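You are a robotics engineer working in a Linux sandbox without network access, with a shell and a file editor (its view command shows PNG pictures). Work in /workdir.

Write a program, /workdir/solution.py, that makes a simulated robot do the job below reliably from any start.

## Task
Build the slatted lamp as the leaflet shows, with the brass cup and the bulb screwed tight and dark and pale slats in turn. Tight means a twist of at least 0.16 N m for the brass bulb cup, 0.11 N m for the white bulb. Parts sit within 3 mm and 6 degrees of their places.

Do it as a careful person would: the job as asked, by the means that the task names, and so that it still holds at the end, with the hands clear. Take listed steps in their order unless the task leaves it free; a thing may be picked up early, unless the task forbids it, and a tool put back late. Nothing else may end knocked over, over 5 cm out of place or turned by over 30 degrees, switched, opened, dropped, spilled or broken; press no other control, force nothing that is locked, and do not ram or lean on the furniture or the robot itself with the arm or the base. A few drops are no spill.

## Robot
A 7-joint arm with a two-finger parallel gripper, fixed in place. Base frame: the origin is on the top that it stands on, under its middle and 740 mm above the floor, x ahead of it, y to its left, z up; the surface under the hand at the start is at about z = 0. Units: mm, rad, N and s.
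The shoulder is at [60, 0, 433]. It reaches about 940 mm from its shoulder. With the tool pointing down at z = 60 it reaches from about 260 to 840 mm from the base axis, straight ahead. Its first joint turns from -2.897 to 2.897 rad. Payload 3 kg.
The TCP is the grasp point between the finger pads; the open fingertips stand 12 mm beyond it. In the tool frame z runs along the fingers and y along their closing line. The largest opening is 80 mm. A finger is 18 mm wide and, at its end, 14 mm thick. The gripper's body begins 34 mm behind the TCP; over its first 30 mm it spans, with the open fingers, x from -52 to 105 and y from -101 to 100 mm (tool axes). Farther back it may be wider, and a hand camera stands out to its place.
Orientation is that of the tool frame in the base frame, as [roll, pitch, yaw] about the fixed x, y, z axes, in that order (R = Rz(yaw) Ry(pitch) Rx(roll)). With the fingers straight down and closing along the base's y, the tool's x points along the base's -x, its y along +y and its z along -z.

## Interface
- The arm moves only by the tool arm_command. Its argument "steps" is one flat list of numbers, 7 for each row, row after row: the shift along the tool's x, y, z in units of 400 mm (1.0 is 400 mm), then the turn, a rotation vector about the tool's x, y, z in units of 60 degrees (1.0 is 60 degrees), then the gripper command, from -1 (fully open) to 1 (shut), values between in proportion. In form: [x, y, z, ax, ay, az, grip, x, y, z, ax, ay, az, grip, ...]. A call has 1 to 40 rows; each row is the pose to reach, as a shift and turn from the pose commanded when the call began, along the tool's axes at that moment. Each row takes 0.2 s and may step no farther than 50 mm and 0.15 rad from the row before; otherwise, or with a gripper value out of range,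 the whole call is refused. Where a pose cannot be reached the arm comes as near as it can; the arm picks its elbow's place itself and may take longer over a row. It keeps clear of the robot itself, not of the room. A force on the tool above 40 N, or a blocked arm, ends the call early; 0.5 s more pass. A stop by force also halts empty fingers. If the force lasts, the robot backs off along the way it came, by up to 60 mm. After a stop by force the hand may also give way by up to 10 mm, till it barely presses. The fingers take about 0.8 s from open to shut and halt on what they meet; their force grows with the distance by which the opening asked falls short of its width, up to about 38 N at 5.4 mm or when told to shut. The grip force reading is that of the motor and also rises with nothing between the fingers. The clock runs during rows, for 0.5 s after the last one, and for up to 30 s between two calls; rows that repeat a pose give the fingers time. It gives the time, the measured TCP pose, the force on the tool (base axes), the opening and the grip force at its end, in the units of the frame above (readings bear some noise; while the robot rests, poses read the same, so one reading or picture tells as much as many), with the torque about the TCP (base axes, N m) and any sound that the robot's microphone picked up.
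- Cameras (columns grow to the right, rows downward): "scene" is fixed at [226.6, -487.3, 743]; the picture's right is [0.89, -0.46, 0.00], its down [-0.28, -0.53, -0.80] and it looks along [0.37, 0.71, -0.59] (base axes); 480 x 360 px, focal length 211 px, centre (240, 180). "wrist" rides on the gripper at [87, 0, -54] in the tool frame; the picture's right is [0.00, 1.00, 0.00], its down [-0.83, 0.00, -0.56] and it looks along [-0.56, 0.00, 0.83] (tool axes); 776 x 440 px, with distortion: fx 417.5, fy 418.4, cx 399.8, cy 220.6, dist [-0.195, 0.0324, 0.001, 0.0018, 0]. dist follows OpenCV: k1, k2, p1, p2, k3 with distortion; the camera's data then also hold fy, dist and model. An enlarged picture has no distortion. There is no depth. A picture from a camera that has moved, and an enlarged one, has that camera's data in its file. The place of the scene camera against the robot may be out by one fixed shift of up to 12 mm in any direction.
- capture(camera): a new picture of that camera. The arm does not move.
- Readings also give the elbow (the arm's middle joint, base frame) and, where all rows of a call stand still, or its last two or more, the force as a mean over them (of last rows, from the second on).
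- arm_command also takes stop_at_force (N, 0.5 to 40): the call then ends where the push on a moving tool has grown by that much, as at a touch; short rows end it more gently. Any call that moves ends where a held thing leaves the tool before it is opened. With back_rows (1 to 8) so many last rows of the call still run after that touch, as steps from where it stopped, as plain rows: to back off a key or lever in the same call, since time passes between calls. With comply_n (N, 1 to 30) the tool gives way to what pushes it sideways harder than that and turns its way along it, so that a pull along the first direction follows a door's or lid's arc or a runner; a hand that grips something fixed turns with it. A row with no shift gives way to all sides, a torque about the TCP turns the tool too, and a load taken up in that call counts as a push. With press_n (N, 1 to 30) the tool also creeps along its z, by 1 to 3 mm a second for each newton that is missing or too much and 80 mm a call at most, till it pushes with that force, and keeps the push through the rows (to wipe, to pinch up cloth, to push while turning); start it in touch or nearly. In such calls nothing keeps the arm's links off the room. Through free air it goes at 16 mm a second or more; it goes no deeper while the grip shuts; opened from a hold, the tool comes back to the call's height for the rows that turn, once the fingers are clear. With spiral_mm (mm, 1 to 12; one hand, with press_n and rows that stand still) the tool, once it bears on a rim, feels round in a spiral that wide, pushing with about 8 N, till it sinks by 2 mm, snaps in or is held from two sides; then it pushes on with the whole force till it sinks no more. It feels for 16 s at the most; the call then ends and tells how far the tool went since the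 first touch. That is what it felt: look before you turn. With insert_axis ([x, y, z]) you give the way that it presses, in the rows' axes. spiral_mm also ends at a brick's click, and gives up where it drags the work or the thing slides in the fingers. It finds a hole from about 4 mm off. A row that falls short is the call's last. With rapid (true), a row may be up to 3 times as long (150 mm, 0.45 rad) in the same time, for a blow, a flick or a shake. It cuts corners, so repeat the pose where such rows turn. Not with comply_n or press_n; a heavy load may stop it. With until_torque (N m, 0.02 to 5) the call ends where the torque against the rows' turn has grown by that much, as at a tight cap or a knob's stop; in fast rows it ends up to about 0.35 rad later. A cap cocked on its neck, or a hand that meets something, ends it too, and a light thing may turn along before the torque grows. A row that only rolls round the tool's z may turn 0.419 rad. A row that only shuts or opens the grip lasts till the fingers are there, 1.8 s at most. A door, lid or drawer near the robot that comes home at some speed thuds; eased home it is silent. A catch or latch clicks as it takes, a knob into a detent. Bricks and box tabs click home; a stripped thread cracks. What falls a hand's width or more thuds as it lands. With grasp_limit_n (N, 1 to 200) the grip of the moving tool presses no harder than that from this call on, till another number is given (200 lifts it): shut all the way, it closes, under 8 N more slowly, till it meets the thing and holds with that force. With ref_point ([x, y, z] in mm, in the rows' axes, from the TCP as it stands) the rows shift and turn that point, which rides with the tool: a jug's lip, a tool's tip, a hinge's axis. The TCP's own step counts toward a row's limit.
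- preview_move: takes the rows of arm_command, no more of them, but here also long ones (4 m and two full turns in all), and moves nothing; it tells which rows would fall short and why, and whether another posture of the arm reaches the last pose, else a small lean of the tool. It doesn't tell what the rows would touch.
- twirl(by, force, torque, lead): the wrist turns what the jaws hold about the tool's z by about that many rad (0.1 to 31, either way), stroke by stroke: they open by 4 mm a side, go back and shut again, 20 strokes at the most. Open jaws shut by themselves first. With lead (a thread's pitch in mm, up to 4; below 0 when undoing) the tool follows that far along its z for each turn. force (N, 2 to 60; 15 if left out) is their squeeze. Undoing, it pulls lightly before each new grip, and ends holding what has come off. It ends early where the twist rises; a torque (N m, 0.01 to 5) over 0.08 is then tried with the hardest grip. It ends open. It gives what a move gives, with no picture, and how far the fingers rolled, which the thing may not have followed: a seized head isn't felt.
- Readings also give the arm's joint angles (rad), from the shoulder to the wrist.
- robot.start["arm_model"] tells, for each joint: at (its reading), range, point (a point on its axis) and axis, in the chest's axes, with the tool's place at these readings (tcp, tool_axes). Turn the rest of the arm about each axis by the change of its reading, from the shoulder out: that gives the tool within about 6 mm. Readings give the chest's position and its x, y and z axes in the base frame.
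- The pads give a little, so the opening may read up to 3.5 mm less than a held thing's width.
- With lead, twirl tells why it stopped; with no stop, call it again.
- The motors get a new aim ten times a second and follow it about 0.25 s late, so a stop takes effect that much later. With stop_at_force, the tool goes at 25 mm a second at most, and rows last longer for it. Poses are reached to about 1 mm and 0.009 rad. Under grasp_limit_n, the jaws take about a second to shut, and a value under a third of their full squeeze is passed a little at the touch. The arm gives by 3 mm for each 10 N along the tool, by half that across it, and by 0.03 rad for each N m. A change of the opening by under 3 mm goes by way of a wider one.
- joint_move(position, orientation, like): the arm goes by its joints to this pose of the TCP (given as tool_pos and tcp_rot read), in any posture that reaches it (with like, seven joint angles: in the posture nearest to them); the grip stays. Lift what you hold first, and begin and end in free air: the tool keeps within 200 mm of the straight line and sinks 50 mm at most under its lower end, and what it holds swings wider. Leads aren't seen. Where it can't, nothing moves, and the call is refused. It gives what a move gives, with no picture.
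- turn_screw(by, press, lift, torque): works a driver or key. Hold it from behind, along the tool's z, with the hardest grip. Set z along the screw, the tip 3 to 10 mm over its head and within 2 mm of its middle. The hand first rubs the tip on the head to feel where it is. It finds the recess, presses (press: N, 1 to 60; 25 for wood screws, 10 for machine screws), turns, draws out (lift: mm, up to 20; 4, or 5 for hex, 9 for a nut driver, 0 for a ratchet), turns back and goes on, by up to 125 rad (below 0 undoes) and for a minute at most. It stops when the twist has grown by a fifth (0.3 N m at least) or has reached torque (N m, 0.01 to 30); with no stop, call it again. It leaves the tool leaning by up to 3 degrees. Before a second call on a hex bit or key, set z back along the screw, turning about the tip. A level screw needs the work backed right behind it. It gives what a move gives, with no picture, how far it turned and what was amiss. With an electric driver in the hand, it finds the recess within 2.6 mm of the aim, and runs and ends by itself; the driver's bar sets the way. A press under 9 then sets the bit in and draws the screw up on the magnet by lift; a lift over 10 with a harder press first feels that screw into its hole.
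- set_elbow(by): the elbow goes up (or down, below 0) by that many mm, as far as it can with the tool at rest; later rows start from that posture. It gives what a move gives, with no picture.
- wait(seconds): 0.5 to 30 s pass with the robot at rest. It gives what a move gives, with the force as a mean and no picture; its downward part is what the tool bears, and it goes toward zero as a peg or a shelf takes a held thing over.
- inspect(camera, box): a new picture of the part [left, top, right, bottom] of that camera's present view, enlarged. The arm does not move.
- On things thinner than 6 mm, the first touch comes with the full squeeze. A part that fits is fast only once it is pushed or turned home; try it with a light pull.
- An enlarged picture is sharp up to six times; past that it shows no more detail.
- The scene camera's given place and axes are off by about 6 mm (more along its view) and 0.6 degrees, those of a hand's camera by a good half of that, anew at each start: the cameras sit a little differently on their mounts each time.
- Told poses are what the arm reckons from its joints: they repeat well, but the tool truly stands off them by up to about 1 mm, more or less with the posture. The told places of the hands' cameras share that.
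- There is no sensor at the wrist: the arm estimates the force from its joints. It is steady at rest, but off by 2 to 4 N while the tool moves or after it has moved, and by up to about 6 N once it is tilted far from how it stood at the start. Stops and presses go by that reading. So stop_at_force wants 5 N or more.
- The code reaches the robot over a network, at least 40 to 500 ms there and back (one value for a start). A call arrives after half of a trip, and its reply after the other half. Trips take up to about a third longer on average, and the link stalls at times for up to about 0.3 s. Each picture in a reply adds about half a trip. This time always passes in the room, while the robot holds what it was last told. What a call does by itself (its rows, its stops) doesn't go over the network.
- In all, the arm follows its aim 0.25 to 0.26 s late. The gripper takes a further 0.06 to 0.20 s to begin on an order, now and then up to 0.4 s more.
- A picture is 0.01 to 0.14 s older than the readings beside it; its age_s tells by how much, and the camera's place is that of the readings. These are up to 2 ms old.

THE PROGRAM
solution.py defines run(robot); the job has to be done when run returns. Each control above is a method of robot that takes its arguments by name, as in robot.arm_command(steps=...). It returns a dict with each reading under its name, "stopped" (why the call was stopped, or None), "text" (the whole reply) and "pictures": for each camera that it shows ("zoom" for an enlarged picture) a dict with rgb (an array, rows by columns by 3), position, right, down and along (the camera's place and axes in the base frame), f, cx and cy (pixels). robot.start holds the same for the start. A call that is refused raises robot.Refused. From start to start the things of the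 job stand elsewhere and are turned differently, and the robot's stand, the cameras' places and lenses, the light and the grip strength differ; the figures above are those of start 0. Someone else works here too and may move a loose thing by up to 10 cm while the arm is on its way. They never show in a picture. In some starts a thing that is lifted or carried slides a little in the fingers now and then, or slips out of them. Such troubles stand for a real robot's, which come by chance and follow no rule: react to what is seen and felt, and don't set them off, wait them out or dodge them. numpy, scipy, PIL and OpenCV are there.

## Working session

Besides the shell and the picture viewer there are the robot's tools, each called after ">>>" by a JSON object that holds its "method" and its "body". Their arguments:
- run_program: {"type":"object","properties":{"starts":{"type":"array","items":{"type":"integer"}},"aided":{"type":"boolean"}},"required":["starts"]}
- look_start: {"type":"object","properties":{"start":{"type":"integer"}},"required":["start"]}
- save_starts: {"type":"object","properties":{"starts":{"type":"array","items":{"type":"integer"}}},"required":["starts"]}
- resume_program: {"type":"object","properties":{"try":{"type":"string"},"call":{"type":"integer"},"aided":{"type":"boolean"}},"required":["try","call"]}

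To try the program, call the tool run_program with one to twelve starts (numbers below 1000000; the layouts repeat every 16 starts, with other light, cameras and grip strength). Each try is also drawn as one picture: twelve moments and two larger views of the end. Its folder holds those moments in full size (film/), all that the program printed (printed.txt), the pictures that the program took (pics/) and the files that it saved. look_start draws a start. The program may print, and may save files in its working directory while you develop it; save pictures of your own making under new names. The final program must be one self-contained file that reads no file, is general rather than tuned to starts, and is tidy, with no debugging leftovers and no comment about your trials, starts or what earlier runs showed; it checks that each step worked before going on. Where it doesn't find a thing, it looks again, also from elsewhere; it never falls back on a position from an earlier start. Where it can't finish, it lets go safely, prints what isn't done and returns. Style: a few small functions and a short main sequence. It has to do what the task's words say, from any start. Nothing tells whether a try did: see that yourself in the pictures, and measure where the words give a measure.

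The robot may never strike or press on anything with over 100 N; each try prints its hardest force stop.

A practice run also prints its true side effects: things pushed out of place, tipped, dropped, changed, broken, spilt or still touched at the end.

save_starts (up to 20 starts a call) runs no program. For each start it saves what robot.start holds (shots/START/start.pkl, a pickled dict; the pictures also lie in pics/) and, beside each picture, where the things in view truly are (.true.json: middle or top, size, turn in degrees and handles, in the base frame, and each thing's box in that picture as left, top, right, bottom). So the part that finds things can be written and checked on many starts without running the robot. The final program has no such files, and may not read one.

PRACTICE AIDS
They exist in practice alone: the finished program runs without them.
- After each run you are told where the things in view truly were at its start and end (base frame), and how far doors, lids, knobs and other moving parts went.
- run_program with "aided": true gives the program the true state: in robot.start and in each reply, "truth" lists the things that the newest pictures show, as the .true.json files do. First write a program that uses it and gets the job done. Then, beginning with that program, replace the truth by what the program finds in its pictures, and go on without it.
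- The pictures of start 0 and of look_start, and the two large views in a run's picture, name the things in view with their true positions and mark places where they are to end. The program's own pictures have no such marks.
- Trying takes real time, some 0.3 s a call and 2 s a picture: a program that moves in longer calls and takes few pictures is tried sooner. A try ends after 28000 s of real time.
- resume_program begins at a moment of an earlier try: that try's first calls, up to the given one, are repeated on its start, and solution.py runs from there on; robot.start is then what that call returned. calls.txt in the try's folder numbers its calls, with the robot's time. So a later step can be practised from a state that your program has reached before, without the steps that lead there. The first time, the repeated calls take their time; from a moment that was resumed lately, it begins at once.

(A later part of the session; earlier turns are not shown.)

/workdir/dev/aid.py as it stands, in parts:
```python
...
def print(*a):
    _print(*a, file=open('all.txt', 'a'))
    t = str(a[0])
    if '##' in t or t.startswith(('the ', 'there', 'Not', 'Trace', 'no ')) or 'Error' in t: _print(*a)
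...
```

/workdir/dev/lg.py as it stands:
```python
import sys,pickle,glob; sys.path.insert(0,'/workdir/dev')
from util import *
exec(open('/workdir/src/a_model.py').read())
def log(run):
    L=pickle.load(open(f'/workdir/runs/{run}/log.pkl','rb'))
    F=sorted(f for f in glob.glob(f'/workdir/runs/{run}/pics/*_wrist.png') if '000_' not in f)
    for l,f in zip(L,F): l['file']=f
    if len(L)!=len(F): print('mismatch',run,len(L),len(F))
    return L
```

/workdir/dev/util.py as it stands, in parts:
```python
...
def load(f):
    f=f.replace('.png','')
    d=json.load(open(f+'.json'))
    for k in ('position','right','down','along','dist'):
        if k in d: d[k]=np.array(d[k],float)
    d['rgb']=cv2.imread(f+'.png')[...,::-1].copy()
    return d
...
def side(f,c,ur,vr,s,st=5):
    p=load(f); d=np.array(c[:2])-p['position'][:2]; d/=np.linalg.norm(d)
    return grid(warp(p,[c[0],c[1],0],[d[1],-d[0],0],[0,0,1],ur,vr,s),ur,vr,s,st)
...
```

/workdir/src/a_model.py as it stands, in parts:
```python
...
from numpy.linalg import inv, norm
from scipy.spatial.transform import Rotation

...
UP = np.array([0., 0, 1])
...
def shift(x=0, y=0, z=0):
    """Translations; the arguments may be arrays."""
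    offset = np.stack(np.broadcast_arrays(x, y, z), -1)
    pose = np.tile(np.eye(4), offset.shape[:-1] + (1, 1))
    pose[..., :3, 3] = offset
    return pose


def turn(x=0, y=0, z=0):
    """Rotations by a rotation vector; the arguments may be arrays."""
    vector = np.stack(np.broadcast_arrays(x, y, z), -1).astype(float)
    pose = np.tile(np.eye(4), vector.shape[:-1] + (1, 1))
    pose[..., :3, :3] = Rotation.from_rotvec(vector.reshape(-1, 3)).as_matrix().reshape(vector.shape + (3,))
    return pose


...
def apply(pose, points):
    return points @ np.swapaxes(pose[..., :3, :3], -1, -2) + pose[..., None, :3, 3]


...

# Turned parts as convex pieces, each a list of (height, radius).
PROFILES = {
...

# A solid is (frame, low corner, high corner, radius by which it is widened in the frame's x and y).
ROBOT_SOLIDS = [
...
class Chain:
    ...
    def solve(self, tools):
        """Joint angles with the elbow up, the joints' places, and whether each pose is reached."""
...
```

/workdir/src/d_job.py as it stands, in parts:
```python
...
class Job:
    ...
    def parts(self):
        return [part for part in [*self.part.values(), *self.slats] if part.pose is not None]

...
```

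```bash
cd /workdir && python3 - <<'E'
s=open('src/a_model.py').read()
a=s.index("# Turned parts as convex pieces"); b=s.index("# A solid is (frame")
new='''# Things as stacks of convex pieces. A level of a piece is (height, radius) or (height, half length, half width).
PROFILES = {
    'foot': [[(0, 66), (3, 70), (19, 70), (28, 62)], [(28, 36), (30, 36), (34, 33)], [(34, 5), (188, 5)]],
    'cone': [[(0, 26.5), (1.5, 28), (9, 28), (26, 16.5), (27, 15)]],
    'ball': [[(0, 12), (6, 20), (15.5, 24.5), (24.5, 24.5), (34, 20), (40, 12)]],
    'disc': [[(0, 22), (3, 25), (13, 25), (16, 22)]],
    'spool': [[(0, 18), (2, 20), (10, 20), (16, 13)], [(16, 13), (22, 20), (30, 20), (32, 18)]],
    'hub': [[(0, 60), (12, 60)], [(12, 16), (24, 16)]],
    'cup': [[(0, 15), (47, 15)]],
    'bulb': [[(0, 4), (5, 6.5), (23.5, 6.9)], [(24, 10.5), (37, 13)],
             [(37, 13), (45, 19), (57.5, 22.3), (68, 19.5), (76, 11), (80, .1)]],
    'slat': [[(0, 10, 3), (12, 10, 3)], [(12, 15, 4), (104, 15, 4), (111, 11, 4), (115, 5, 4)]],
    'rack': [[(0, 130, 60), (16, 130, 60)]],
    'block': [[(0, 25, 25), (37, 25, 25)]],
    'leaflet': [[(0, 225, 1), (320, 225, 1)]],
    'finger': [[(-40, 12, 15), (13, 11, 8)]],
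}
BORES = {'cone': 6, 'ball': 6, 'disc': 6, 'spool': 6, 'hub': 6, 'cup': 7}
HUB_SLOTS = turn(z=np.arange(8) * np.pi / 4) @ shift(48) @ turn(z=np.pi / 2)
RACK_SLOTS = shift(np.tile([-90, -30, 30, 90], 2), np.repeat([-35, 35], 4), 5)
# The height of each part's lower end in the finished lamp, in the leaflet's order.
SEATS = {'foot': 0, 'cone': 34, 'ball': 61, 'disc': 101, 'spool': 117, 'hub': 149, 'cup': 173, 'bulb': 197, 'slat': 149}
# Where each part can be held: its width there, and the heights over its lower end, the best first.
HOLDS = {'foot': (10, 168), 'cone': (56, 12), 'ball': (49, 20, 29), 'disc': (50, 12, 18), 'spool': (40, 18, 34),
         'hub': (32, 24), 'cup': (30, 34, 44, 53), 'bulb': (44, 60), 'slat': (8, 103)}


def section(z, x, y=None):
    """The corners of a level, anticlockwise."""
    if y is not None:
        return np.array([(x, y, z), (-x, y, z), (-x, -y, z), (x, -y, z)], float)
    angle = np.arange(48) * np.pi / 24
    return np.column_stack([x * np.cos(angle), x * np.sin(angle), np.full(48, z)])


def edges(sections):
    """The outer edges of a stack of sections in short bits: rows of middle, direction and the two faces' normals."""
    around, along = np.roll(sections, -1, 1) - sections, sections[1:] - sections[:-1]
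    faces = np.cross(around[:-1] + around[1:], along)
    faces /= norm(faces, axis=2, keepdims=True)
    rows = np.vstack([np.stack([sections[1:-1], around[1:-1], faces[:-1], faces[1:]], 2),
                      np.stack([sections[:-1], along, faces, np.roll(faces, 1, 1)], 2)]).reshape(-1, 4, 3)
    bits = []
    for start, vector, *normals in rows[np.sum(np.cross(rows[:, 2], rows[:, 3]) * rows[:, 1], 1) < -1e-6]:
        count = int(norm(vector) / 5) + 1
        bits += [(start + vector * (i + .5) / count, vector / count, *normals) for i in range(count)]
    return np.array(bits)


class Part:
    """A thing on the bench: its shape, and its pose as last seen."""

    def __init__(self, kind, pose=None):
        self.kind, self.name, self.pose, self.mounted = kind, kind, pose, False
        self.pieces = [np.vstack([section(*level) for level in piece]) for piece in PROFILES[kind]]
        self.planes = [np.unique(ConvexHull(piece).equations.round(4), axis=0) for piece in self.pieces]
        self.points = np.vstack(self.pieces)
        self.height = self.points[:, 2].max()
        self.width, *self.holds = HOLDS.get(kind, (0,))
        levels = list(dict.fromkeys(sum(PROFILES[kind], [])))
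        bore = (BORES.get(kind, .01),) * (len(levels[0]) - 1)
        levels = [(0, *bore), *levels, (self.height, *bore)]
        if kind in BORES:
            levels = [(3, *bore), *levels, (self.height - 3, *bore)]
        self.edges = edges(np.array([section(*level) for level in levels]))
        if kind in ('hub', 'rack'):
            slots, top = (HUB_SLOTS, 12) if kind == 'hub' else (RACK_SLOTS, 11)
            rim = np.array([section(top, 12, 5), section(top, 10.3, 3.3), section(top - 3, 10.3, 3.3)])
            self.edges = np.vstack([self.edges, *(edges(apply(slot, rim)) for slot in slots)])

    @property
    def centre(self):
        return (self.pose @ shift(z=self.height / 2))[:3, 3]

    def contours(self, eyes):
        """Which bits of edge are outlines, and which are creases, for eyes given in the part's frame."""
        middles, _, first, second = self.edges.transpose(1, 0, 2)
        one, other = (eyes @ normal.T > np.sum(normal * middles, 1) for normal in (first, second))
        return one ^ other, one & other & (np.sum(first * second, 1) < .5)

    def hides(self, points, eye, margin):
        """Whether the part, grown by the margin, stands between each point and the eye."""
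        local, hidden = apply(inv(self.pose), np.vstack([points, eye])), np.zeros(len(points), bool)
        for planes in self.planes:
            outside = local @ planes[:, :3].T + planes[:, 3] - margin
            near, far = outside[:-1], outside[-1]
            cut = near / (near - far + 1e-9)
            enters = np.where(near > 0, np.where(far > 0, 2, cut), 0).max(1)
            hidden |= enters < np.where(far > 0, cut, 1).min(1)
        return hidden

    def solids(self):
        boxes = [(piece.min(0), piece.max(0)) for piece in self.pieces]
        if len(PROFILES[self.kind][0][0]) == 3:
            return [(self.pose, low, high, 0) for low, high in boxes]
        return [(self.pose, low * UP, high * UP, high[0]) for low, high in boxes]


'''
s=s[:a]+new+s[b:]
s=s.replace("from scipy.spatial.transform import Rotation","from scipy.ndimage import gaussian_filter1d\nfrom scipy.spatial import ConvexHull\nfrom scipy.spatial.transform import Rotation")
open('src/a_model.py','w').write(s)
E
cat > src/b_vision.py <<'E'


# ---------------------------------------------------------------- seeing

# Colours against the mat's, as log(red / green), log(green / blue) and log(green): their means and spreads.
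COLOURS = {
    'mat': ((0, 0, 0), (.06, .06, .45)),
    'foot': ((.34, .43, .25), (.06, .12, .35)),
    'walnut': ((.5, .55, -.7), (.14, .3, .45)),
    'maple': ((.19, .18, .4), (.06, .1, .4)),
    'disc': ((1, .6, -.7), (.3, .35, .5)),
    'spool': ((.6, .62, -.25), (.1, .25, .35)),
    'hub': ((.3, .25, .42), (.06, .1, .35)),
    'cup': ((.28, 1.35, -.3), (.1, .45, .45)),
    'bulb': ((.09, -.04, .65), (.05, .05, .4)),
}
STEP = .5   # pixels between the readings across an edge


class View:
    """A picture of the wrist camera, as maps of colour and of edges."""

    def __init__(self, picture, hand):
        self.hand, self.told = hand, shift(*picture['position'])
        self.told[:3, :3] = Rotation.from_matrix(np.transpose([picture[k] for k in ('right', 'down', 'along')])).as_matrix()
        self.camera, self.lens = self.told, picture['dist'][:4]
        self.focal, self.middle = np.array([picture['f'], picture['fy']]), np.array([picture['cx'], picture['cy']]) - .5
        rgb = cv2.GaussianBlur(picture['rgb'].astype(np.float32), (0, 0), .8)
        self.colour = np.log(rgb + 8) @ np.float32([[1, 0, 0], [-1, 1, 1], [0, -1, 0]])
        self.mat = np.median(self.colour[self.colour[..., 0] <= np.percentile(self.colour[..., 0], 30)], 0)
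        tones = rgb @ np.float32([[.33, 1, 0], [.33, -1, .8], [.33, 0, -.8]])
        slope = (cv2.Scharr(tones, -1, 1, 0) + 1j * cv2.Scharr(tones, -1, 0, 1)) / 32
        doubled = np.sum(slope ** 2, 2) / (cv2.GaussianBlur(tones[..., 0], (0, 0), 3) + 20) ** 2
        # The strength of the edge at each pixel, along twice its normal's angle.
        self.edges = np.dstack([doubled.real, doubled.imag]) / np.sqrt(np.abs(doubled) + 1e-9)[..., None]
        self.broad = cv2.GaussianBlur(self.edges / (norm(self.edges, axis=2, keepdims=True) + .04), (0, 0), 1.2)

    @property
    def eye(self):
        return self.camera[:3, 3]

    def pixels(self, points):
        local = (points - self.eye) @ self.camera[:3, :3]
        x, y = np.moveaxis(np.clip(local[..., :2] / np.maximum(local[..., 2:], 1e-3), -3, 3), -1, 0)
        (k1, k2, p1, p2), r2 = self.lens, x * x + y * y
        scale = 1 + k1 * r2 + k2 * r2 * r2
        bent = [x * scale + 2 * p1 * x * y + p2 * (r2 + 2 * x * x), y * scale + 2 * p2 * x * y + p1 * (r2 + 2 * y * y)]
        return np.stack(bent, -1) * self.focal + self.middle

    def shows(self, pixels):
        return ((pixels > 3) & (pixels < np.array(self.colour.shape[1::-1]) - 4)).all(-1)

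    def read(self, image, pixels):
        x, y = np.moveaxis(np.clip(pixels + .5, 0, np.array(image.shape[1::-1]) - 1).astype(int), -1, 0)
        return image[y, x]

    def across(self, middles, directions):
        """For bits of edge: their pixels, their unit normals and their lengths in the picture."""
        start, end = self.pixels(middles - directions / 2), self.pixels(middles + directions / 2)
        length = norm(end - start, axis=1) + 1e-6
        return (start + end) / 2, (end - start)[:, ::-1] * [1, -1] / length[:, None], length

    def trace(self, part, others, reach):
        """Follows the visible contours of part and looks for edges up to reach pixels to either side.

        For each bit of contour: how far it moves across itself as the part shifts, turns about its centre
        or looks fatter; its length; and how strong an edge lies at each step across it.
        """
        outline, crease = part.contours(apply(inv(part.pose), self.eye[None])[0])
        bits = part.edges[outline | crease] @ part.pose[:3, :3].T
        middles = bits[:, 0] + part.pose[:3, 3]
        seen = self.shows(self.pixels(middles))
        for other in [part, *self.hand, *others]:
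            seen[seen] = ~other.hides(middles[seen], self.eye, -.5 if other is part else .7)
        if not seen.any():
            return np.zeros((0, 7)), np.zeros(0), np.zeros((0, 2 * int(reach / STEP) + 1))
        bits, middles, outline = bits[seen], middles[seen], outline[outline | crease][seen]
        pixels, normals, lengths = self.across(middles, bits[:, 1])
        moved = self.pixels(middles[:, None] + .1 * np.eye(3)) - self.pixels(middles)[:, None]
        shifts = np.einsum('nij,nj->ni', moved, normals) / .1
        fatter = outline * np.sign(np.sum(shifts * (bits[:, 2] + bits[:, 3]), 1))
        steps = np.arange(-int(reach / STEP) - 1, int(reach / STEP) + 2) * STEP
        line = (pixels[:, None] + steps[:, None] * normals[:, None]).astype(np.float32)
        found = cv2.remap(self.edges, line, None, cv2.INTER_CUBIC)
        strength = np.einsum('nsk,nk->ns', found, doubled(normals))
        strength = np.maximum(strength - np.abs(np.einsum('nsk,nk->ns', found, doubled(normals)[:, ::-1] * [1, -1])), 0)
        middle = strength[:, 1:-1]
        peaks = np.where((middle > strength[:, :-2]) & (middle >= strength[:, 2:]), middle / (middle + .025), 0)
        return np.column_stack([shifts, np.cross(middles - part.centre, shifts), fatter]), lengths, peaks


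def doubled(normals):
    x, y = normals.T
    return np.column_stack([x * x - y * y, 2 * x * y])


def fit(parts, views, others, spread, pivot=None):
    """Moves the parts as one onto the edges in the views.

    spread gives the likely shifts and turns about the pivot, as rows of six in base axes, or as six values.
    Returns the share of the contours that lies on an edge, and the information about the shift.
    """
    spread = np.diag(spread) if np.ndim(spread) == 1 else np.array(spread)
    basis = np.block([[spread.T, np.zeros((6, 1))], [np.zeros((1, len(spread))), .5]])
    pivot = parts[0].centre if pivot is None else pivot
    poses, state, dice = [part.pose for part in parts], np.zeros(basis.shape[1]), np.random.default_rng(0)
    for reach, scatter in ((40, (1, .4, .15)), (8, ())):
        traces = []
        for view in views:
            for part in parts:
                moves, lengths, peaks = view.trace(part, [other for other in others if other is not part], reach)
                moves[:, 3:6] += np.cross(part.centre - pivot, moves[:, :3])
                traces.append((moves @ basis, lengths / 30, peaks))
        moves, weights, peaks = (np.concatenate(column) for column in zip(*traces))
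        if weights.sum() < 1:
            return 0, np.zeros((3, 3))
        steps, traced = (np.arange(peaks.shape[1]) - peaks.shape[1] // 2) * STEP, state * (np.arange(len(state)) < len(spread))
        for size in scatter:
            blur = np.clip(size * np.sqrt(np.mean(moves ** 2)) / 3, 1, 3) / STEP
            ridges = np.pad(gaussian_filter1d(peaks, blur, mode='constant') * blur * 2.5, ((0, 0), (1, 1)))
            trials = state + np.vstack([state * 0, dice.normal(0, size, (1500, len(state)))])
            index = np.clip(np.rint(((trials - traced) @ moves.T + reach) / STEP) + 1, 0, ridges.shape[1] - 1)
            gains = np.minimum(ridges, 1)[np.arange(len(moves)), index.astype(int)] @ weights
            state = trials[np.argmax(4 * gains - np.sum(trials ** 2, 1) / 2)]
        for blur in (2, 1.5, 1.2, 1, 1, .8, .8, .8):
            pull = peaks ** 2 * np.exp(-((steps - (moves @ (state - traced))[:, None]) / blur) ** 2 / 2)
            trust = 6 * weights * pull.sum(1) / (pull.sum(1) + .15)
            aim = pull @ steps / (pull.sum(1) + 1e-9) + moves @ traced
            normal = moves.T * trust @ moves + np.eye(len(state))
            state = np.linalg.solve(normal, moves.T @ (trust * aim))
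        change = basis @ state
        for part, pose in zip(parts, poses):
            part.pose = shift(*pivot + change[:3]) @ turn(*change[3:6]) @ shift(*-pivot) @ pose
    close = np.abs(steps - (moves @ (state - traced))[:, None]) < 1.3
    fit.last = moves, weights, peaks, state  # DEV
    return weights @ np.minimum(2 * (peaks * close).max(1), 1) / weights.sum(), (basis @ inv(normal) @ basis.T)[:3, :3]
E
cat > dev/vz.py <<'E'
exec(open('/workdir/dev/lg.py').read())
exec(open('/workdir/src/b_vision.py').read())
import time
def hand(tool,width):
    return [Part0('finger', tool @ turn(z=a) @ shift(0, width/2+9.5) @ turn(x=.13)) for a in (0,np.pi)]
import copy
_P={}
def Part0(kind,pose=None):
    if kind not in _P: _P[kind]=Part(kind)
    p=copy.copy(_P[kind]); p.pose=pose; return p
def view(l,corr=None):
    p=load(l['file']); v=View(p,hand(l['tool'],l['width'])); v.rgb=p['rgb']
    if corr is not None: v.camera=v.told@corr
    return v
def scene(l):
    out=[]
    for n,m,P in l['poses']:
        p=Part0(n.split()[-1],P); p.name=n; p.mounted=m; out.append(p)
    if l['rack'] is not None: out+= [Part0('rack',l['rack']),Part0('block',l['rack']@shift(-420,45))]
    return out
def draw(v,parts,others=None,s=2,col=(0,255,0),im=None):
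    if im is None: im=cv2.resize(v.rgb[...,::-1],None,fx=s,fy=s,interpolation=cv2.INTER_CUBIC)
    for p in parts:
        o,c=p.contours(apply(inv(p.pose),v.eye[None])[0]); b=p.edges[o|c]; P=apply(p.pose,b[:,0]); k=v.shows(v.pixels(P))
        for q in [p,*v.hand,*(others if others is not None else parts)]:
            k[k]=~q.hides(P[k],v.eye,-.5 if q is p else .7)
        for u in (v.pixels(P[k])+.5)*s-.5: cv2.circle(im,tuple(np.rint(u*4).astype(int).tolist()),3,col,-1,cv2.LINE_AA,2)
    return im
E
cat > /tmp/a.py <<'E'
exec(open('dev/vz.py').read())
L=log('028_start167'); l=[l for l in L if l['tag'].startswith('calib')][2]
t=time.time(); v=view(l); S=scene(l); print(time.time()-t)
im=draw(v,S,col=(0,0,255))
for p in S:
    t=time.time(); c=p.centre; r=fit([p],[v],S,[4,4,4,0,0,.02]); print(p.name,len(p.edges),round(r[0],2),p.centre-c,round(time.time()-t,2))
cv2.imwrite('dev/s.png',draw(v,S,im=im))
E
OMP_NUM_THREADS=1 python3 /tmp/a.py
```

```text
0.20345187187194824
foot 2561 0.86 [-1.86  2.29  4.51] 0.03
cone 768 0 [0. 0. 0.] 0.0
ball 1042 0.96 [-0.38  0.92 -0.69] 0.02
disc 528 0.96 [-0.46  5.09 -2.03] 0.01
spool 864 0 [0. 0. 0.] 0.0
hub 736 0.94 [-2.77  2.52  3.88] 0.04
cup 672 0 [0. 0. 0.] 0.0
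bulb 1580 0.82 [-1.89  2.69  3.81] 0.02
walnut slat 154 0 [0. 0. 0.] 0.0
maple slat 154 0 [0. 0. 0.] 0.0
walnut slat 154 0 [0. 0. 0.] 0.0
maple slat 154 0 [0. 0. 0.] 0.0
walnut slat 154 0 [0. 0. 0.] 0.0
maple slat 154 0 [0. 0. 0.] 0.0
walnut slat 154 0 [0. 0. 0.] 0.0
maple slat 154 0 [0. 0. 0.] 0.0
rack 440 0 [0. 0. 0.] 0.0
block 120 0.7 [-3.9   3.86 -5.1 ] 0.01
```

View /workdir/dev/s.png

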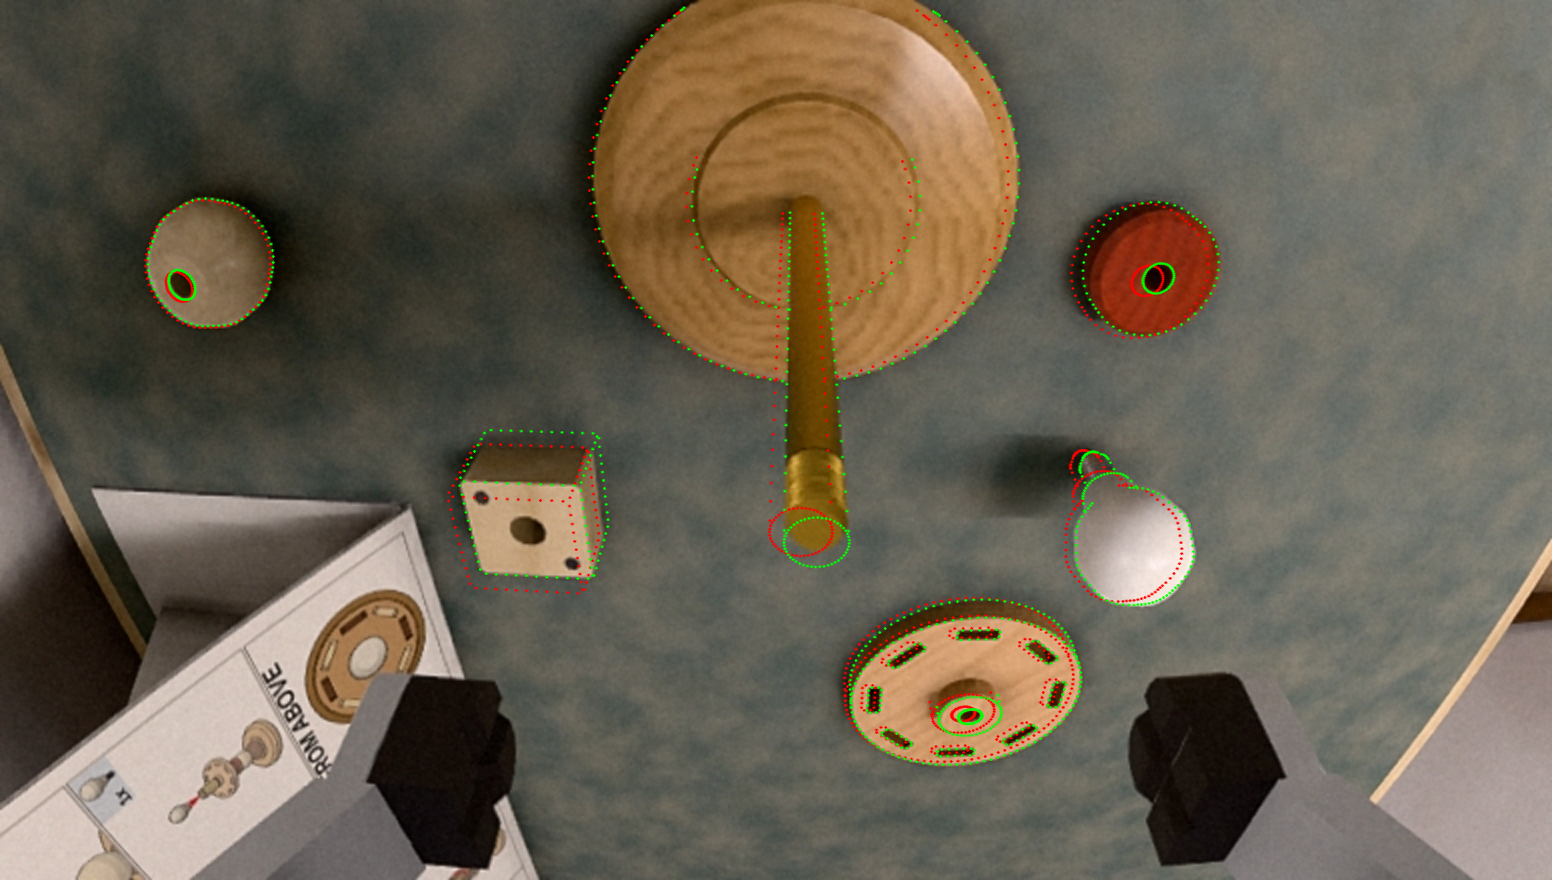

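```bash
cd /workdir && cat >> src/b_vision.py <<'E'


def calibrate(parts, views, others):
    """How the camera sits off its told place, such that all views agree on where the parts stand."""
    offset = np.zeros(6)
    for spread in (5, 4, 3, 3):
        sightings = []
        for view in views:
            view.camera = view.told @ shift(*offset[:3]) @ turn(*offset[3:])
            for index, part in enumerate(parts):
                pose, centre, axes = part.pose, part.centre, view.camera[:3, :3]
                match, doubt = fit([part], [view], others, [spread, spread, spread, 0, 0, .01])
                if match > .7:
                    effect = np.zeros((3, 6 + 2 * len(parts)))
                    effect[:, :6] = np.hstack([-axes, np.cross(centre - view.eye, axes.T).T])
                    effect[:2, 6 + 2 * index:8 + 2 * index] = np.eye(2)
                    weight = inv(np.linalg.cholesky(doubt + .3 ** 2 * np.eye(3)))
                    sightings.append(weight @ np.column_stack([effect, part.centre - centre]))
                part.pose = pose
        sightings, trust = np.array(sightings), np.ones(len(sightings))
        prior = np.diag(1 / np.array([3, 3, 3, .006, .006, .006, *[20] * 2 * len(parts)]))
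        prior = np.column_stack([prior, -prior[:, :6] @ offset])
        for _ in range(8):
            rows = np.vstack([*(sightings * trust[:, None, None]), prior])
            change = np.linalg.lstsq(rows[:, :-1], rows[:, -1])[0]
            trust = 1 / np.sqrt(1 + np.sum((sightings @ [*change, -1]) ** 2, 1) / 2)
        offset += change[:6]
        for part, step in zip(parts, change[6:].reshape(-1, 2)):
            part.pose = shift(*step) @ part.pose
    calibrate.last = offset, len(sightings), np.median(norm(sightings @ [*change, -1], axis=1))  # DEV
    return shift(*offset[:3]) @ turn(*offset[3:])
E
cat > dev/cal.py <<'E'
exec(open('/workdir/dev/vz.py').read())
CAL={}
for run in sorted(os.listdir('runs')):
    if not run.startswith(('027','028','029')): continue
    L=log(run); ls=[l for l in L if l['tag'].startswith(('survey','calib'))]; V=[view(l) for l in ls]
    S=scene(ls[6]); P=[p for p in S if p.kind not in('slat','block')]; c0=np.array([p.centre for p in P])
    t=time.time(); CAL[run]=calibrate(P,V,S); o,n,r=calibrate.last
    d=np.array([p.centre for p in P])-c0
    print(run,o[:3],np.degrees(o[3:]),n,round(r,2),'err mean',d.mean(0)[:2],'sd',d.std(0)[:2],round(time.time()-t,1))
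pickle.dump(CAL,open('dev/cal.pkl','wb'))
E
OMP_NUM_THREADS=1 python3 dev/cal.py
```

```text
027_start2 [ 0.77 -1.48  0.37] [-0.24  0.35  0.57] 82 0.99 err mean [-0.47 -0.25] sd [1.55 0.36] 7.6
028_start160 [-0.74 -1.19  0.07] [ 0.29 -0.36  0.  ] 63 0.81 err mean [-1.48 -0.82] sd [1.17 1.12] 5.2
028_start161 [ 1.98 -4.2   6.75] [ 0.09 -0.48 -0.3 ] 70 0.92 err mean [ 0.81 -1.39] sd [0.25 1.62] 5.7
028_start163 [ 0.82 -2.28 -9.02] [-0.15  0.23 -0.05] 71 0.96 err mean [-0.68  0.69] sd [0.95 1.47] 5.8
028_start164 [-3.33  0.03 -1.09] [ 0.37 -0.28  0.06] 68 1.12 err mean [0.91 0.97] sd [1.4  0.52] 5.7
028_start165 [ 1.37 -1.31  2.87] [-0.06  0.15 -0.43] 78 0.92 err mean [-1.04  0.32] sd [1.59 0.34] 6.1
028_start166 [2.81 0.36 7.77] [-0.13  0.11  0.17] 63 1.42 err mean [-0.88  0.17] sd [1.04 1.35] 4.7
028_start167 [-2.81  0.92  3.18] [ 0.15 -0.04  0.06] 72 0.95 err mean [-0.06 -0.4 ] sd [1.52 0.43] 5.9
028_start168 [ 0.26 -1.34 -0.86] [-0.18 -0.24  0.09] 73 0.89 err mean [-0.72 -0.21] sd [1.52 0.31] 6.0
028_start169 [ 1.73 -2.11  4.2 ] [-0.05 -0.14  0.04] 58 0.99 err mean [0.98 0.23] sd [1.39 0.33] 4.1
028_start170 [0.44 2.18 6.81] [-0.22  0.18 -0.14] 68 0.71 err mean [ 0.05 -0.81] sd [0.34 1.69] 5.5
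028_start171 [ 0.51  4.46 -0.1 ] [-0.24  0.09 -0.15] 65 0.76 err mean [-0.96 -0.61] sd [1.26 1.15] 5.7
028_start172 [ 3.15  2.19 -3.06] [ 0.05 -0.23 -0.  ] 75 1.19 err mean [-0.39  0.41] sd [1.42 0.51] 5.3
029_start173 [ 5.27 -2.64 -0.47] [ 0.08 -0.11 -0.05] 75 1.07 err mean [-0.48 -0.54] sd [1.62 0.43] 6.3
029_start174 [0.24 1.24 1.48] [ 0.37 -0.24 -0.07] 69 0.95 err mean [-1.28 -0.04] sd [1.57 0.32] 5.6
029_start175 [ 0.18 -3.6  -3.02] [ 0.07 -0.21 -0.11] 71 0.96 err mean [0.47 0.16] sd [1.61 0.35] 5.6
029_start182 [ 0.1   3.08 -6.28] [-0.31  0.2  -0.12] 70 1.05 err mean [-0.46 -0.46] sd [1.17 1.26] 6.3
```

```bash
cd /workdir && sed -i 's/^        pixels, normals, lengths = self.across(middles, bits\[:, 1\])$/&\n        self.last = middles  # DEV/' src/b_vision.py && cat > dev/prof.py <<'E'
exec(open('/workdir/dev/vz.py').read())
CAL=pickle.load(open('dev/cal.pkl','rb'))
PROFILES['foot'][2]=[(34,5),(184,5),(188,3.5)]
PROFILES['cup']=[[(0,13),(2,15),(45,15),(47,13.5)]]
PROFILES['hub']=[[(0,59),(1,60),(11,60),(12,59)],[(12,16),(23,16),(24,15)]]
if os.path.exists('dev/prof.pkl'): a,b=pickle.load(open('dev/prof.pkl','rb')); PROFILES.update(a); BORES.update(b)
kinds=sys.argv[1:]
sets={k:[] for k in kinds}
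for run in ['027_start2','028_start166','028_start167','028_start168','028_start171','028_start172','028_start165']:
    L=log(run)
    cal=[(l,view(l,CAL[run])) for l in L if l['tag'].startswith('calib')]
    for k in kinds:
        grp=list(cal)+[(l,view(l,CAL[run])) for l in L if l['tag']=='look' and l['part']==k][:1]
        S=scene(cal[-1][0]); sets[k].append(([v for l,v in grp],S,[1.5,1.5,0.01,0,0,.01]))
        for l in L:
            if (l['held']==k and l['tag']=='lamp+hand') or (k=='foot' and l['tag']=='lamp+seat' and l['clock']<140) or (k in('hub','cup','bulb') and l['tag']=='lamp+seat' and sum(m for n,m,P in l['poses']) in (6,7,8) and any(n==k and m for n,m,P in l['poses'])):
                sets[k].append(([view(l,CAL[run])],scene(l),[1,1,1 if l['held']==k else .01,0,0,.01]))
for k in kinds:
  for it in range(5):
    _P.pop(k,None); lev=list(dict.fromkeys(sum(PROFILES[k],[]))); A=np.array(lev,float); n=len(A)
    full=np.vstack([A,[A[:,0].max(),BORES.get(k,0.01)]]); rows=[];ms=[]
    for V,S,spread in sets[k]:
        old=[p for p in S if p.kind==k][0]; p=Part0(k,old.pose); O=[q for q in S if q is not old]
        m,_=fit([p],V,O,spread); ms.append(m)
        if m<.6: continue
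        R=[]
        for v in V:
            mv,ln,pk=v.trace(p,O,4)
            if not len(ln): continue
            loc=apply(inv(p.pose),v.last); rho=np.hypot(loc[:,0],loc[:,1]); g=mv[:,:3]@p.pose[:3,:3]
            gr=(g[:,:2]*loc[:,:2]).sum(1)/rho; gz=g[:,2]; q=np.column_stack([loc[:,2],rho])
            a,d=full[:-1],np.diff(full,axis=0); t=np.clip(((q[:,None]-a)*d).sum(2)/(d*d).sum(1),0,1); ds=norm(q[:,None]-a-t[...,None]*d,axis=2); j=ds.argmin(1); i=np.arange(len(j)); t=t[i,j]; ok=ds[i,j]<.5
            J=np.zeros((len(j),n+1,2)); G=np.column_stack([gz,gr]); J[i,j]+=(1-t)[:,None]*G; J[i,j+1]+=t[:,None]*G
            st=(np.arange(pk.shape[1])-pk.shape[1]//2)*STEP; pull=pk**2*np.exp(-(st/(2 if it<3 else 1.2))**2/2); w=np.sqrt(ln/30*pull.sum(1)/(pull.sum(1)+.15))*ok
            R.append(np.column_stack([mv[:,:3]*spread[:3],J.reshape(len(j),-1),pull@st/(pull.sum(1)+1e-9)])*w[:,None])
        R=np.vstack(R); N=R.T@R; N=N[3:,3:]-N[3:,:3]@inv(N[:3,:3]+np.eye(3)*.3)@N[:3,3:]; rows.append(N)
    N=sum(rows); pr=np.ones((n+1,2))*1.; top=full[:,0]==full[:,0].max(); pr[top|(full[:,0]==0),0]=1e6
    if k=='foot': pr[top,0]=1
    x=np.linalg.solve(N[:-1,:-1]+np.diag(pr.ravel()),N[:-1,-1]).reshape(-1,2)
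    new={l:(round(l[0]+float(x[i,0]),1),round(max(.1,l[1]+float(x[i,1])),1)) for i,l in enumerate(lev)}
    PROFILES[k]=[[new[l] for l in pc] for pc in PROFILES[k]]
    if k in BORES: BORES[k]=round(BORES[k]+float(x[-1,1]),1)
  print(k,PROFILES[k],BORES.get(k),np.percentile(ms,[0,20,50]))
pickle.dump(({k:PROFILES[k] for k in PROFILES if len(PROFILES[k][0][0])==2},BORES),open('dev/prof.pkl','wb'))
E
OMP_NUM_THREADS=1 python3 dev/prof.py foot cone ball disc spool hub cup bulb; python3 -c "
import json
for t in json.load(open('shots/2/pics/000_scene.true.json'))['things'][:20]: print(t['name'],t['size'])" | sort -u
```

```text
foot [[(0.0, 66.0), (5.9, 69.8), (19.8, 70.1), (28.0, 62.0)], [(28.0, 35.6), (30.6, 35.2), (34.0, 33.0)], [(34.0, 4.5), (185.5, 4.9), (187.4, 4.0)]] None [0.84 0.88 0.93]
cone [[(0.0, 25.8), (1.7, 27.9), (9.5, 28.0), (26.3, 16.5), (27.0, 15.1)]] 6.0 [0.72 0.89 0.93]
ball [[(0.0, 12.0), (5.6, 20.0), (14.9, 24.6), (25.0, 24.5), (33.9, 20.1), (40.0, 11.6)]] 5.9 [0.61 0.88 0.95]
disc [[(0.0, 21.2), (2.9, 24.9), (12.8, 25.0), (16.0, 21.9)]] 5.9 [0.58 0.9  0.95]
spool [[(-0.0, 17.8), (2.1, 20.0), (9.4, 20.0), (16.0, 13.0)], [(16.0, 13.0), (22.0, 20.0), (30.0, 19.9), (32.0, 18.0)]] 5.9 [0.64 0.85 0.9 ]
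hub [[(-0.0, 59.8), (-0.0, 59.8), (12.0, 59.9), (11.7, 58.2)], [(13.6, 16.4), (23.0, 15.8), (24.0, 14.9)]] 5.7 [0.62 0.89 0.93]
cup [[(0.0, 11.7), (3.2, 14.9), (45.7, 14.9), (47.0, 14.6)]] 7.2 [0.26 0.75 0.81]
bulb [[(0.0, 3.1), (4.9, 6.6), (23.5, 7.3)], [(24.2, 10.7), (36.7, 13.1)], [(36.7, 13.1), (45.9, 20.0), (56.9, 22.6), (67.9, 20.1), (77.3, 11.7), (80.0, 0.1)]] None [0.77 0.84 0.88]
brass bulb cup [30.0, 29.0, 47.0]
cherry spool [40.0, 38.0, 32.0]
maple ball [49.0, 47.0, 40.0]
maple slat [30.0, 8.0, 115.0]
red disc [50.0, 48.0, 16.0]
slotted hub [120.0, 120.0, 24.0]
walnut cone [56.0, 53.0, 27.0]
walnut slat [30.0, 8.0, 115.0]
weighted lamp foot [140.0, 140.0, 188.0]
white bulb [45.0, 43.0, 80.0]
```

```bash
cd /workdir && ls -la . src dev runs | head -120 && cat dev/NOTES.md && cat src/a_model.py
```

```text
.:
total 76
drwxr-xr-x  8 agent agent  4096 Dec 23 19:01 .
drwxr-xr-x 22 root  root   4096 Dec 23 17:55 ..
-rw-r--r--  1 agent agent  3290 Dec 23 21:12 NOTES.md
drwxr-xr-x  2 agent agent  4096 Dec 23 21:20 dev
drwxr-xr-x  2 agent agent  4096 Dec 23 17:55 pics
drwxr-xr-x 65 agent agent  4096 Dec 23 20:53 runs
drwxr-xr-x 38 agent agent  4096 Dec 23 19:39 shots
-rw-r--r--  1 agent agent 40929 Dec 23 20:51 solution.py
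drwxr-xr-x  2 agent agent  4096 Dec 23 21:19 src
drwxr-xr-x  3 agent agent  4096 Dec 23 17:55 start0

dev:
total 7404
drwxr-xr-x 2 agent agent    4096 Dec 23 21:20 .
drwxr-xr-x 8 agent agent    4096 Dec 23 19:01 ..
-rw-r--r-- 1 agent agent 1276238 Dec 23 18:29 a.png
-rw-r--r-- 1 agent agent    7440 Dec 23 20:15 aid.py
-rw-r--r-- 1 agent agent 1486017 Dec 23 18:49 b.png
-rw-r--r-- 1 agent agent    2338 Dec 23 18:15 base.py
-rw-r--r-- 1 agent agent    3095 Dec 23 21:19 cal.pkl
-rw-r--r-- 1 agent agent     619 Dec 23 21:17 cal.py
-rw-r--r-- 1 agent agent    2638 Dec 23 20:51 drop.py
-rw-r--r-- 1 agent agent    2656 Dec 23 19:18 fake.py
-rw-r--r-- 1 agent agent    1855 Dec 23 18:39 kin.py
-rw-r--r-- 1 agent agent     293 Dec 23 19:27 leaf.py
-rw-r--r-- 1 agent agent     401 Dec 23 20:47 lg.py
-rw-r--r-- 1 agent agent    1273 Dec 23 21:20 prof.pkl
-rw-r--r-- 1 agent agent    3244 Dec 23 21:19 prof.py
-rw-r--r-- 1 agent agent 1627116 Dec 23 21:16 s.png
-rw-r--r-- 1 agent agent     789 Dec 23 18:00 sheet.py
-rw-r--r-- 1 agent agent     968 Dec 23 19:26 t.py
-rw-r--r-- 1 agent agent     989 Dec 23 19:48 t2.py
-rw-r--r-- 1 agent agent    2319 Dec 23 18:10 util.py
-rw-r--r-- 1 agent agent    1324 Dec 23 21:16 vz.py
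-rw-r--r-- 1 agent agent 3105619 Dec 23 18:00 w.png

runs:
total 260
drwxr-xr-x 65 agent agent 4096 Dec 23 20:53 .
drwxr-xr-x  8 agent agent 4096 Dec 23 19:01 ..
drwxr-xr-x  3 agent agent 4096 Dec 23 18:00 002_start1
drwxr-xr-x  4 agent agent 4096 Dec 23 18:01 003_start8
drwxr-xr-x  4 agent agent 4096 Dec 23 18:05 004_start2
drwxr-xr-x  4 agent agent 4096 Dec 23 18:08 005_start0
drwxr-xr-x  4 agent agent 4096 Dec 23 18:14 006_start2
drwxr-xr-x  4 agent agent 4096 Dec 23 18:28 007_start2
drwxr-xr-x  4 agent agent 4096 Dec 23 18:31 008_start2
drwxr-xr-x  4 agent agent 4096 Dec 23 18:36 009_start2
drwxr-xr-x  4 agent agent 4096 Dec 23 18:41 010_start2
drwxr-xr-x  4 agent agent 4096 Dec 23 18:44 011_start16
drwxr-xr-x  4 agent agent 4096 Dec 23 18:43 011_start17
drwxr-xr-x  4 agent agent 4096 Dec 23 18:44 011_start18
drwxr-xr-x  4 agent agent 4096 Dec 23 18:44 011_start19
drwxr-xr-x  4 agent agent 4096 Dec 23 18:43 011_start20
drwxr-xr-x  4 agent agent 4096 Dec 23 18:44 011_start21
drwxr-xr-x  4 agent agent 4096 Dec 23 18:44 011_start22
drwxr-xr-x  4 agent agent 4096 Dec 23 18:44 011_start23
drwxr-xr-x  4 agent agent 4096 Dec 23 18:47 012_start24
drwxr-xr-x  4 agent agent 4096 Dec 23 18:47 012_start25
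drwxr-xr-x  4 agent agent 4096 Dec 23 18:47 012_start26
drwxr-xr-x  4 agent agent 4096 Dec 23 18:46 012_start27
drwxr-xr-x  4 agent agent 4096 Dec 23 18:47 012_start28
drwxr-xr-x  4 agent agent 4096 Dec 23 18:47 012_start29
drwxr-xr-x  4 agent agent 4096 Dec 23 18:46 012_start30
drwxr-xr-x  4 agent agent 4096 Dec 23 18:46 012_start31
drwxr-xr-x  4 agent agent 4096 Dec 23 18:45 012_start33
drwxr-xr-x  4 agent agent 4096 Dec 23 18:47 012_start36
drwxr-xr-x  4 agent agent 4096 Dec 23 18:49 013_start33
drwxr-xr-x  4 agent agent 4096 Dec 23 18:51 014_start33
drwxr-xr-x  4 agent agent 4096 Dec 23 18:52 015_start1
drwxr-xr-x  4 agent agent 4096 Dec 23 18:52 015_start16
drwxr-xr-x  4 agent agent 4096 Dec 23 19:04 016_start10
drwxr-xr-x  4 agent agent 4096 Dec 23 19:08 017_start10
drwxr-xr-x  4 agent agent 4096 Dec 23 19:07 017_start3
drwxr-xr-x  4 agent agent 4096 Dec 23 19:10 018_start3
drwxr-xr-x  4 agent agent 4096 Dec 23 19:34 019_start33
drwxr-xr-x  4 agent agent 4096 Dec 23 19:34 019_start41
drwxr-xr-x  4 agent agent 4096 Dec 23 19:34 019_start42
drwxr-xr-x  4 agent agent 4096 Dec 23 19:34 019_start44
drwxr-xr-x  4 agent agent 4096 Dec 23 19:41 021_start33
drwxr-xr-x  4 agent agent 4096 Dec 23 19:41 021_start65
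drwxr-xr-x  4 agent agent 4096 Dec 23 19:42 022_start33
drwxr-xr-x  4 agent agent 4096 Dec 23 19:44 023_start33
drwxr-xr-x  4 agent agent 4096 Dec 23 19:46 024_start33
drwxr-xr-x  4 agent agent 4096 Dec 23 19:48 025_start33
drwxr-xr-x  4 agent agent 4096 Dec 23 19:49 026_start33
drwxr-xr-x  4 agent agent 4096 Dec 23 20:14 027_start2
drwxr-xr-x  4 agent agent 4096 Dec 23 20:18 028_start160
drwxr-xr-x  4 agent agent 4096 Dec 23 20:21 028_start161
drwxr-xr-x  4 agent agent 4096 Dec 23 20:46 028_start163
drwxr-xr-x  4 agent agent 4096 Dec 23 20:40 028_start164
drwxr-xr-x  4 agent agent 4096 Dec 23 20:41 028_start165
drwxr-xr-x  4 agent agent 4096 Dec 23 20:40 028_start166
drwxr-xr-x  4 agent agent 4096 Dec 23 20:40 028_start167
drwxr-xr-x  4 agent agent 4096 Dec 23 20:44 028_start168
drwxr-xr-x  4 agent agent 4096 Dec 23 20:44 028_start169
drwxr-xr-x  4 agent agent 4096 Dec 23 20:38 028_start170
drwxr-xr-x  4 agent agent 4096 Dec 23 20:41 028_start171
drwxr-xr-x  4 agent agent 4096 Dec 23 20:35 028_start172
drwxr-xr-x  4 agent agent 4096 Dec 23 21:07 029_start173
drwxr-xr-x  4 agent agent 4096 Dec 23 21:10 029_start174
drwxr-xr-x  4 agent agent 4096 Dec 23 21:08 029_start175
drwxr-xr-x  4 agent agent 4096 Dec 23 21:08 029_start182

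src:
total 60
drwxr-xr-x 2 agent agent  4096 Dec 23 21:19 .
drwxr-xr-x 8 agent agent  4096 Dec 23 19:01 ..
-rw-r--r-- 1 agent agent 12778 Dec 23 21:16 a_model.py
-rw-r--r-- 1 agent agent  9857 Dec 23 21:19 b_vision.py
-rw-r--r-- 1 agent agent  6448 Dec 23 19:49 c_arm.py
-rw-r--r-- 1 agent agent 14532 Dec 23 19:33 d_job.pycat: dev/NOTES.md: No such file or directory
```

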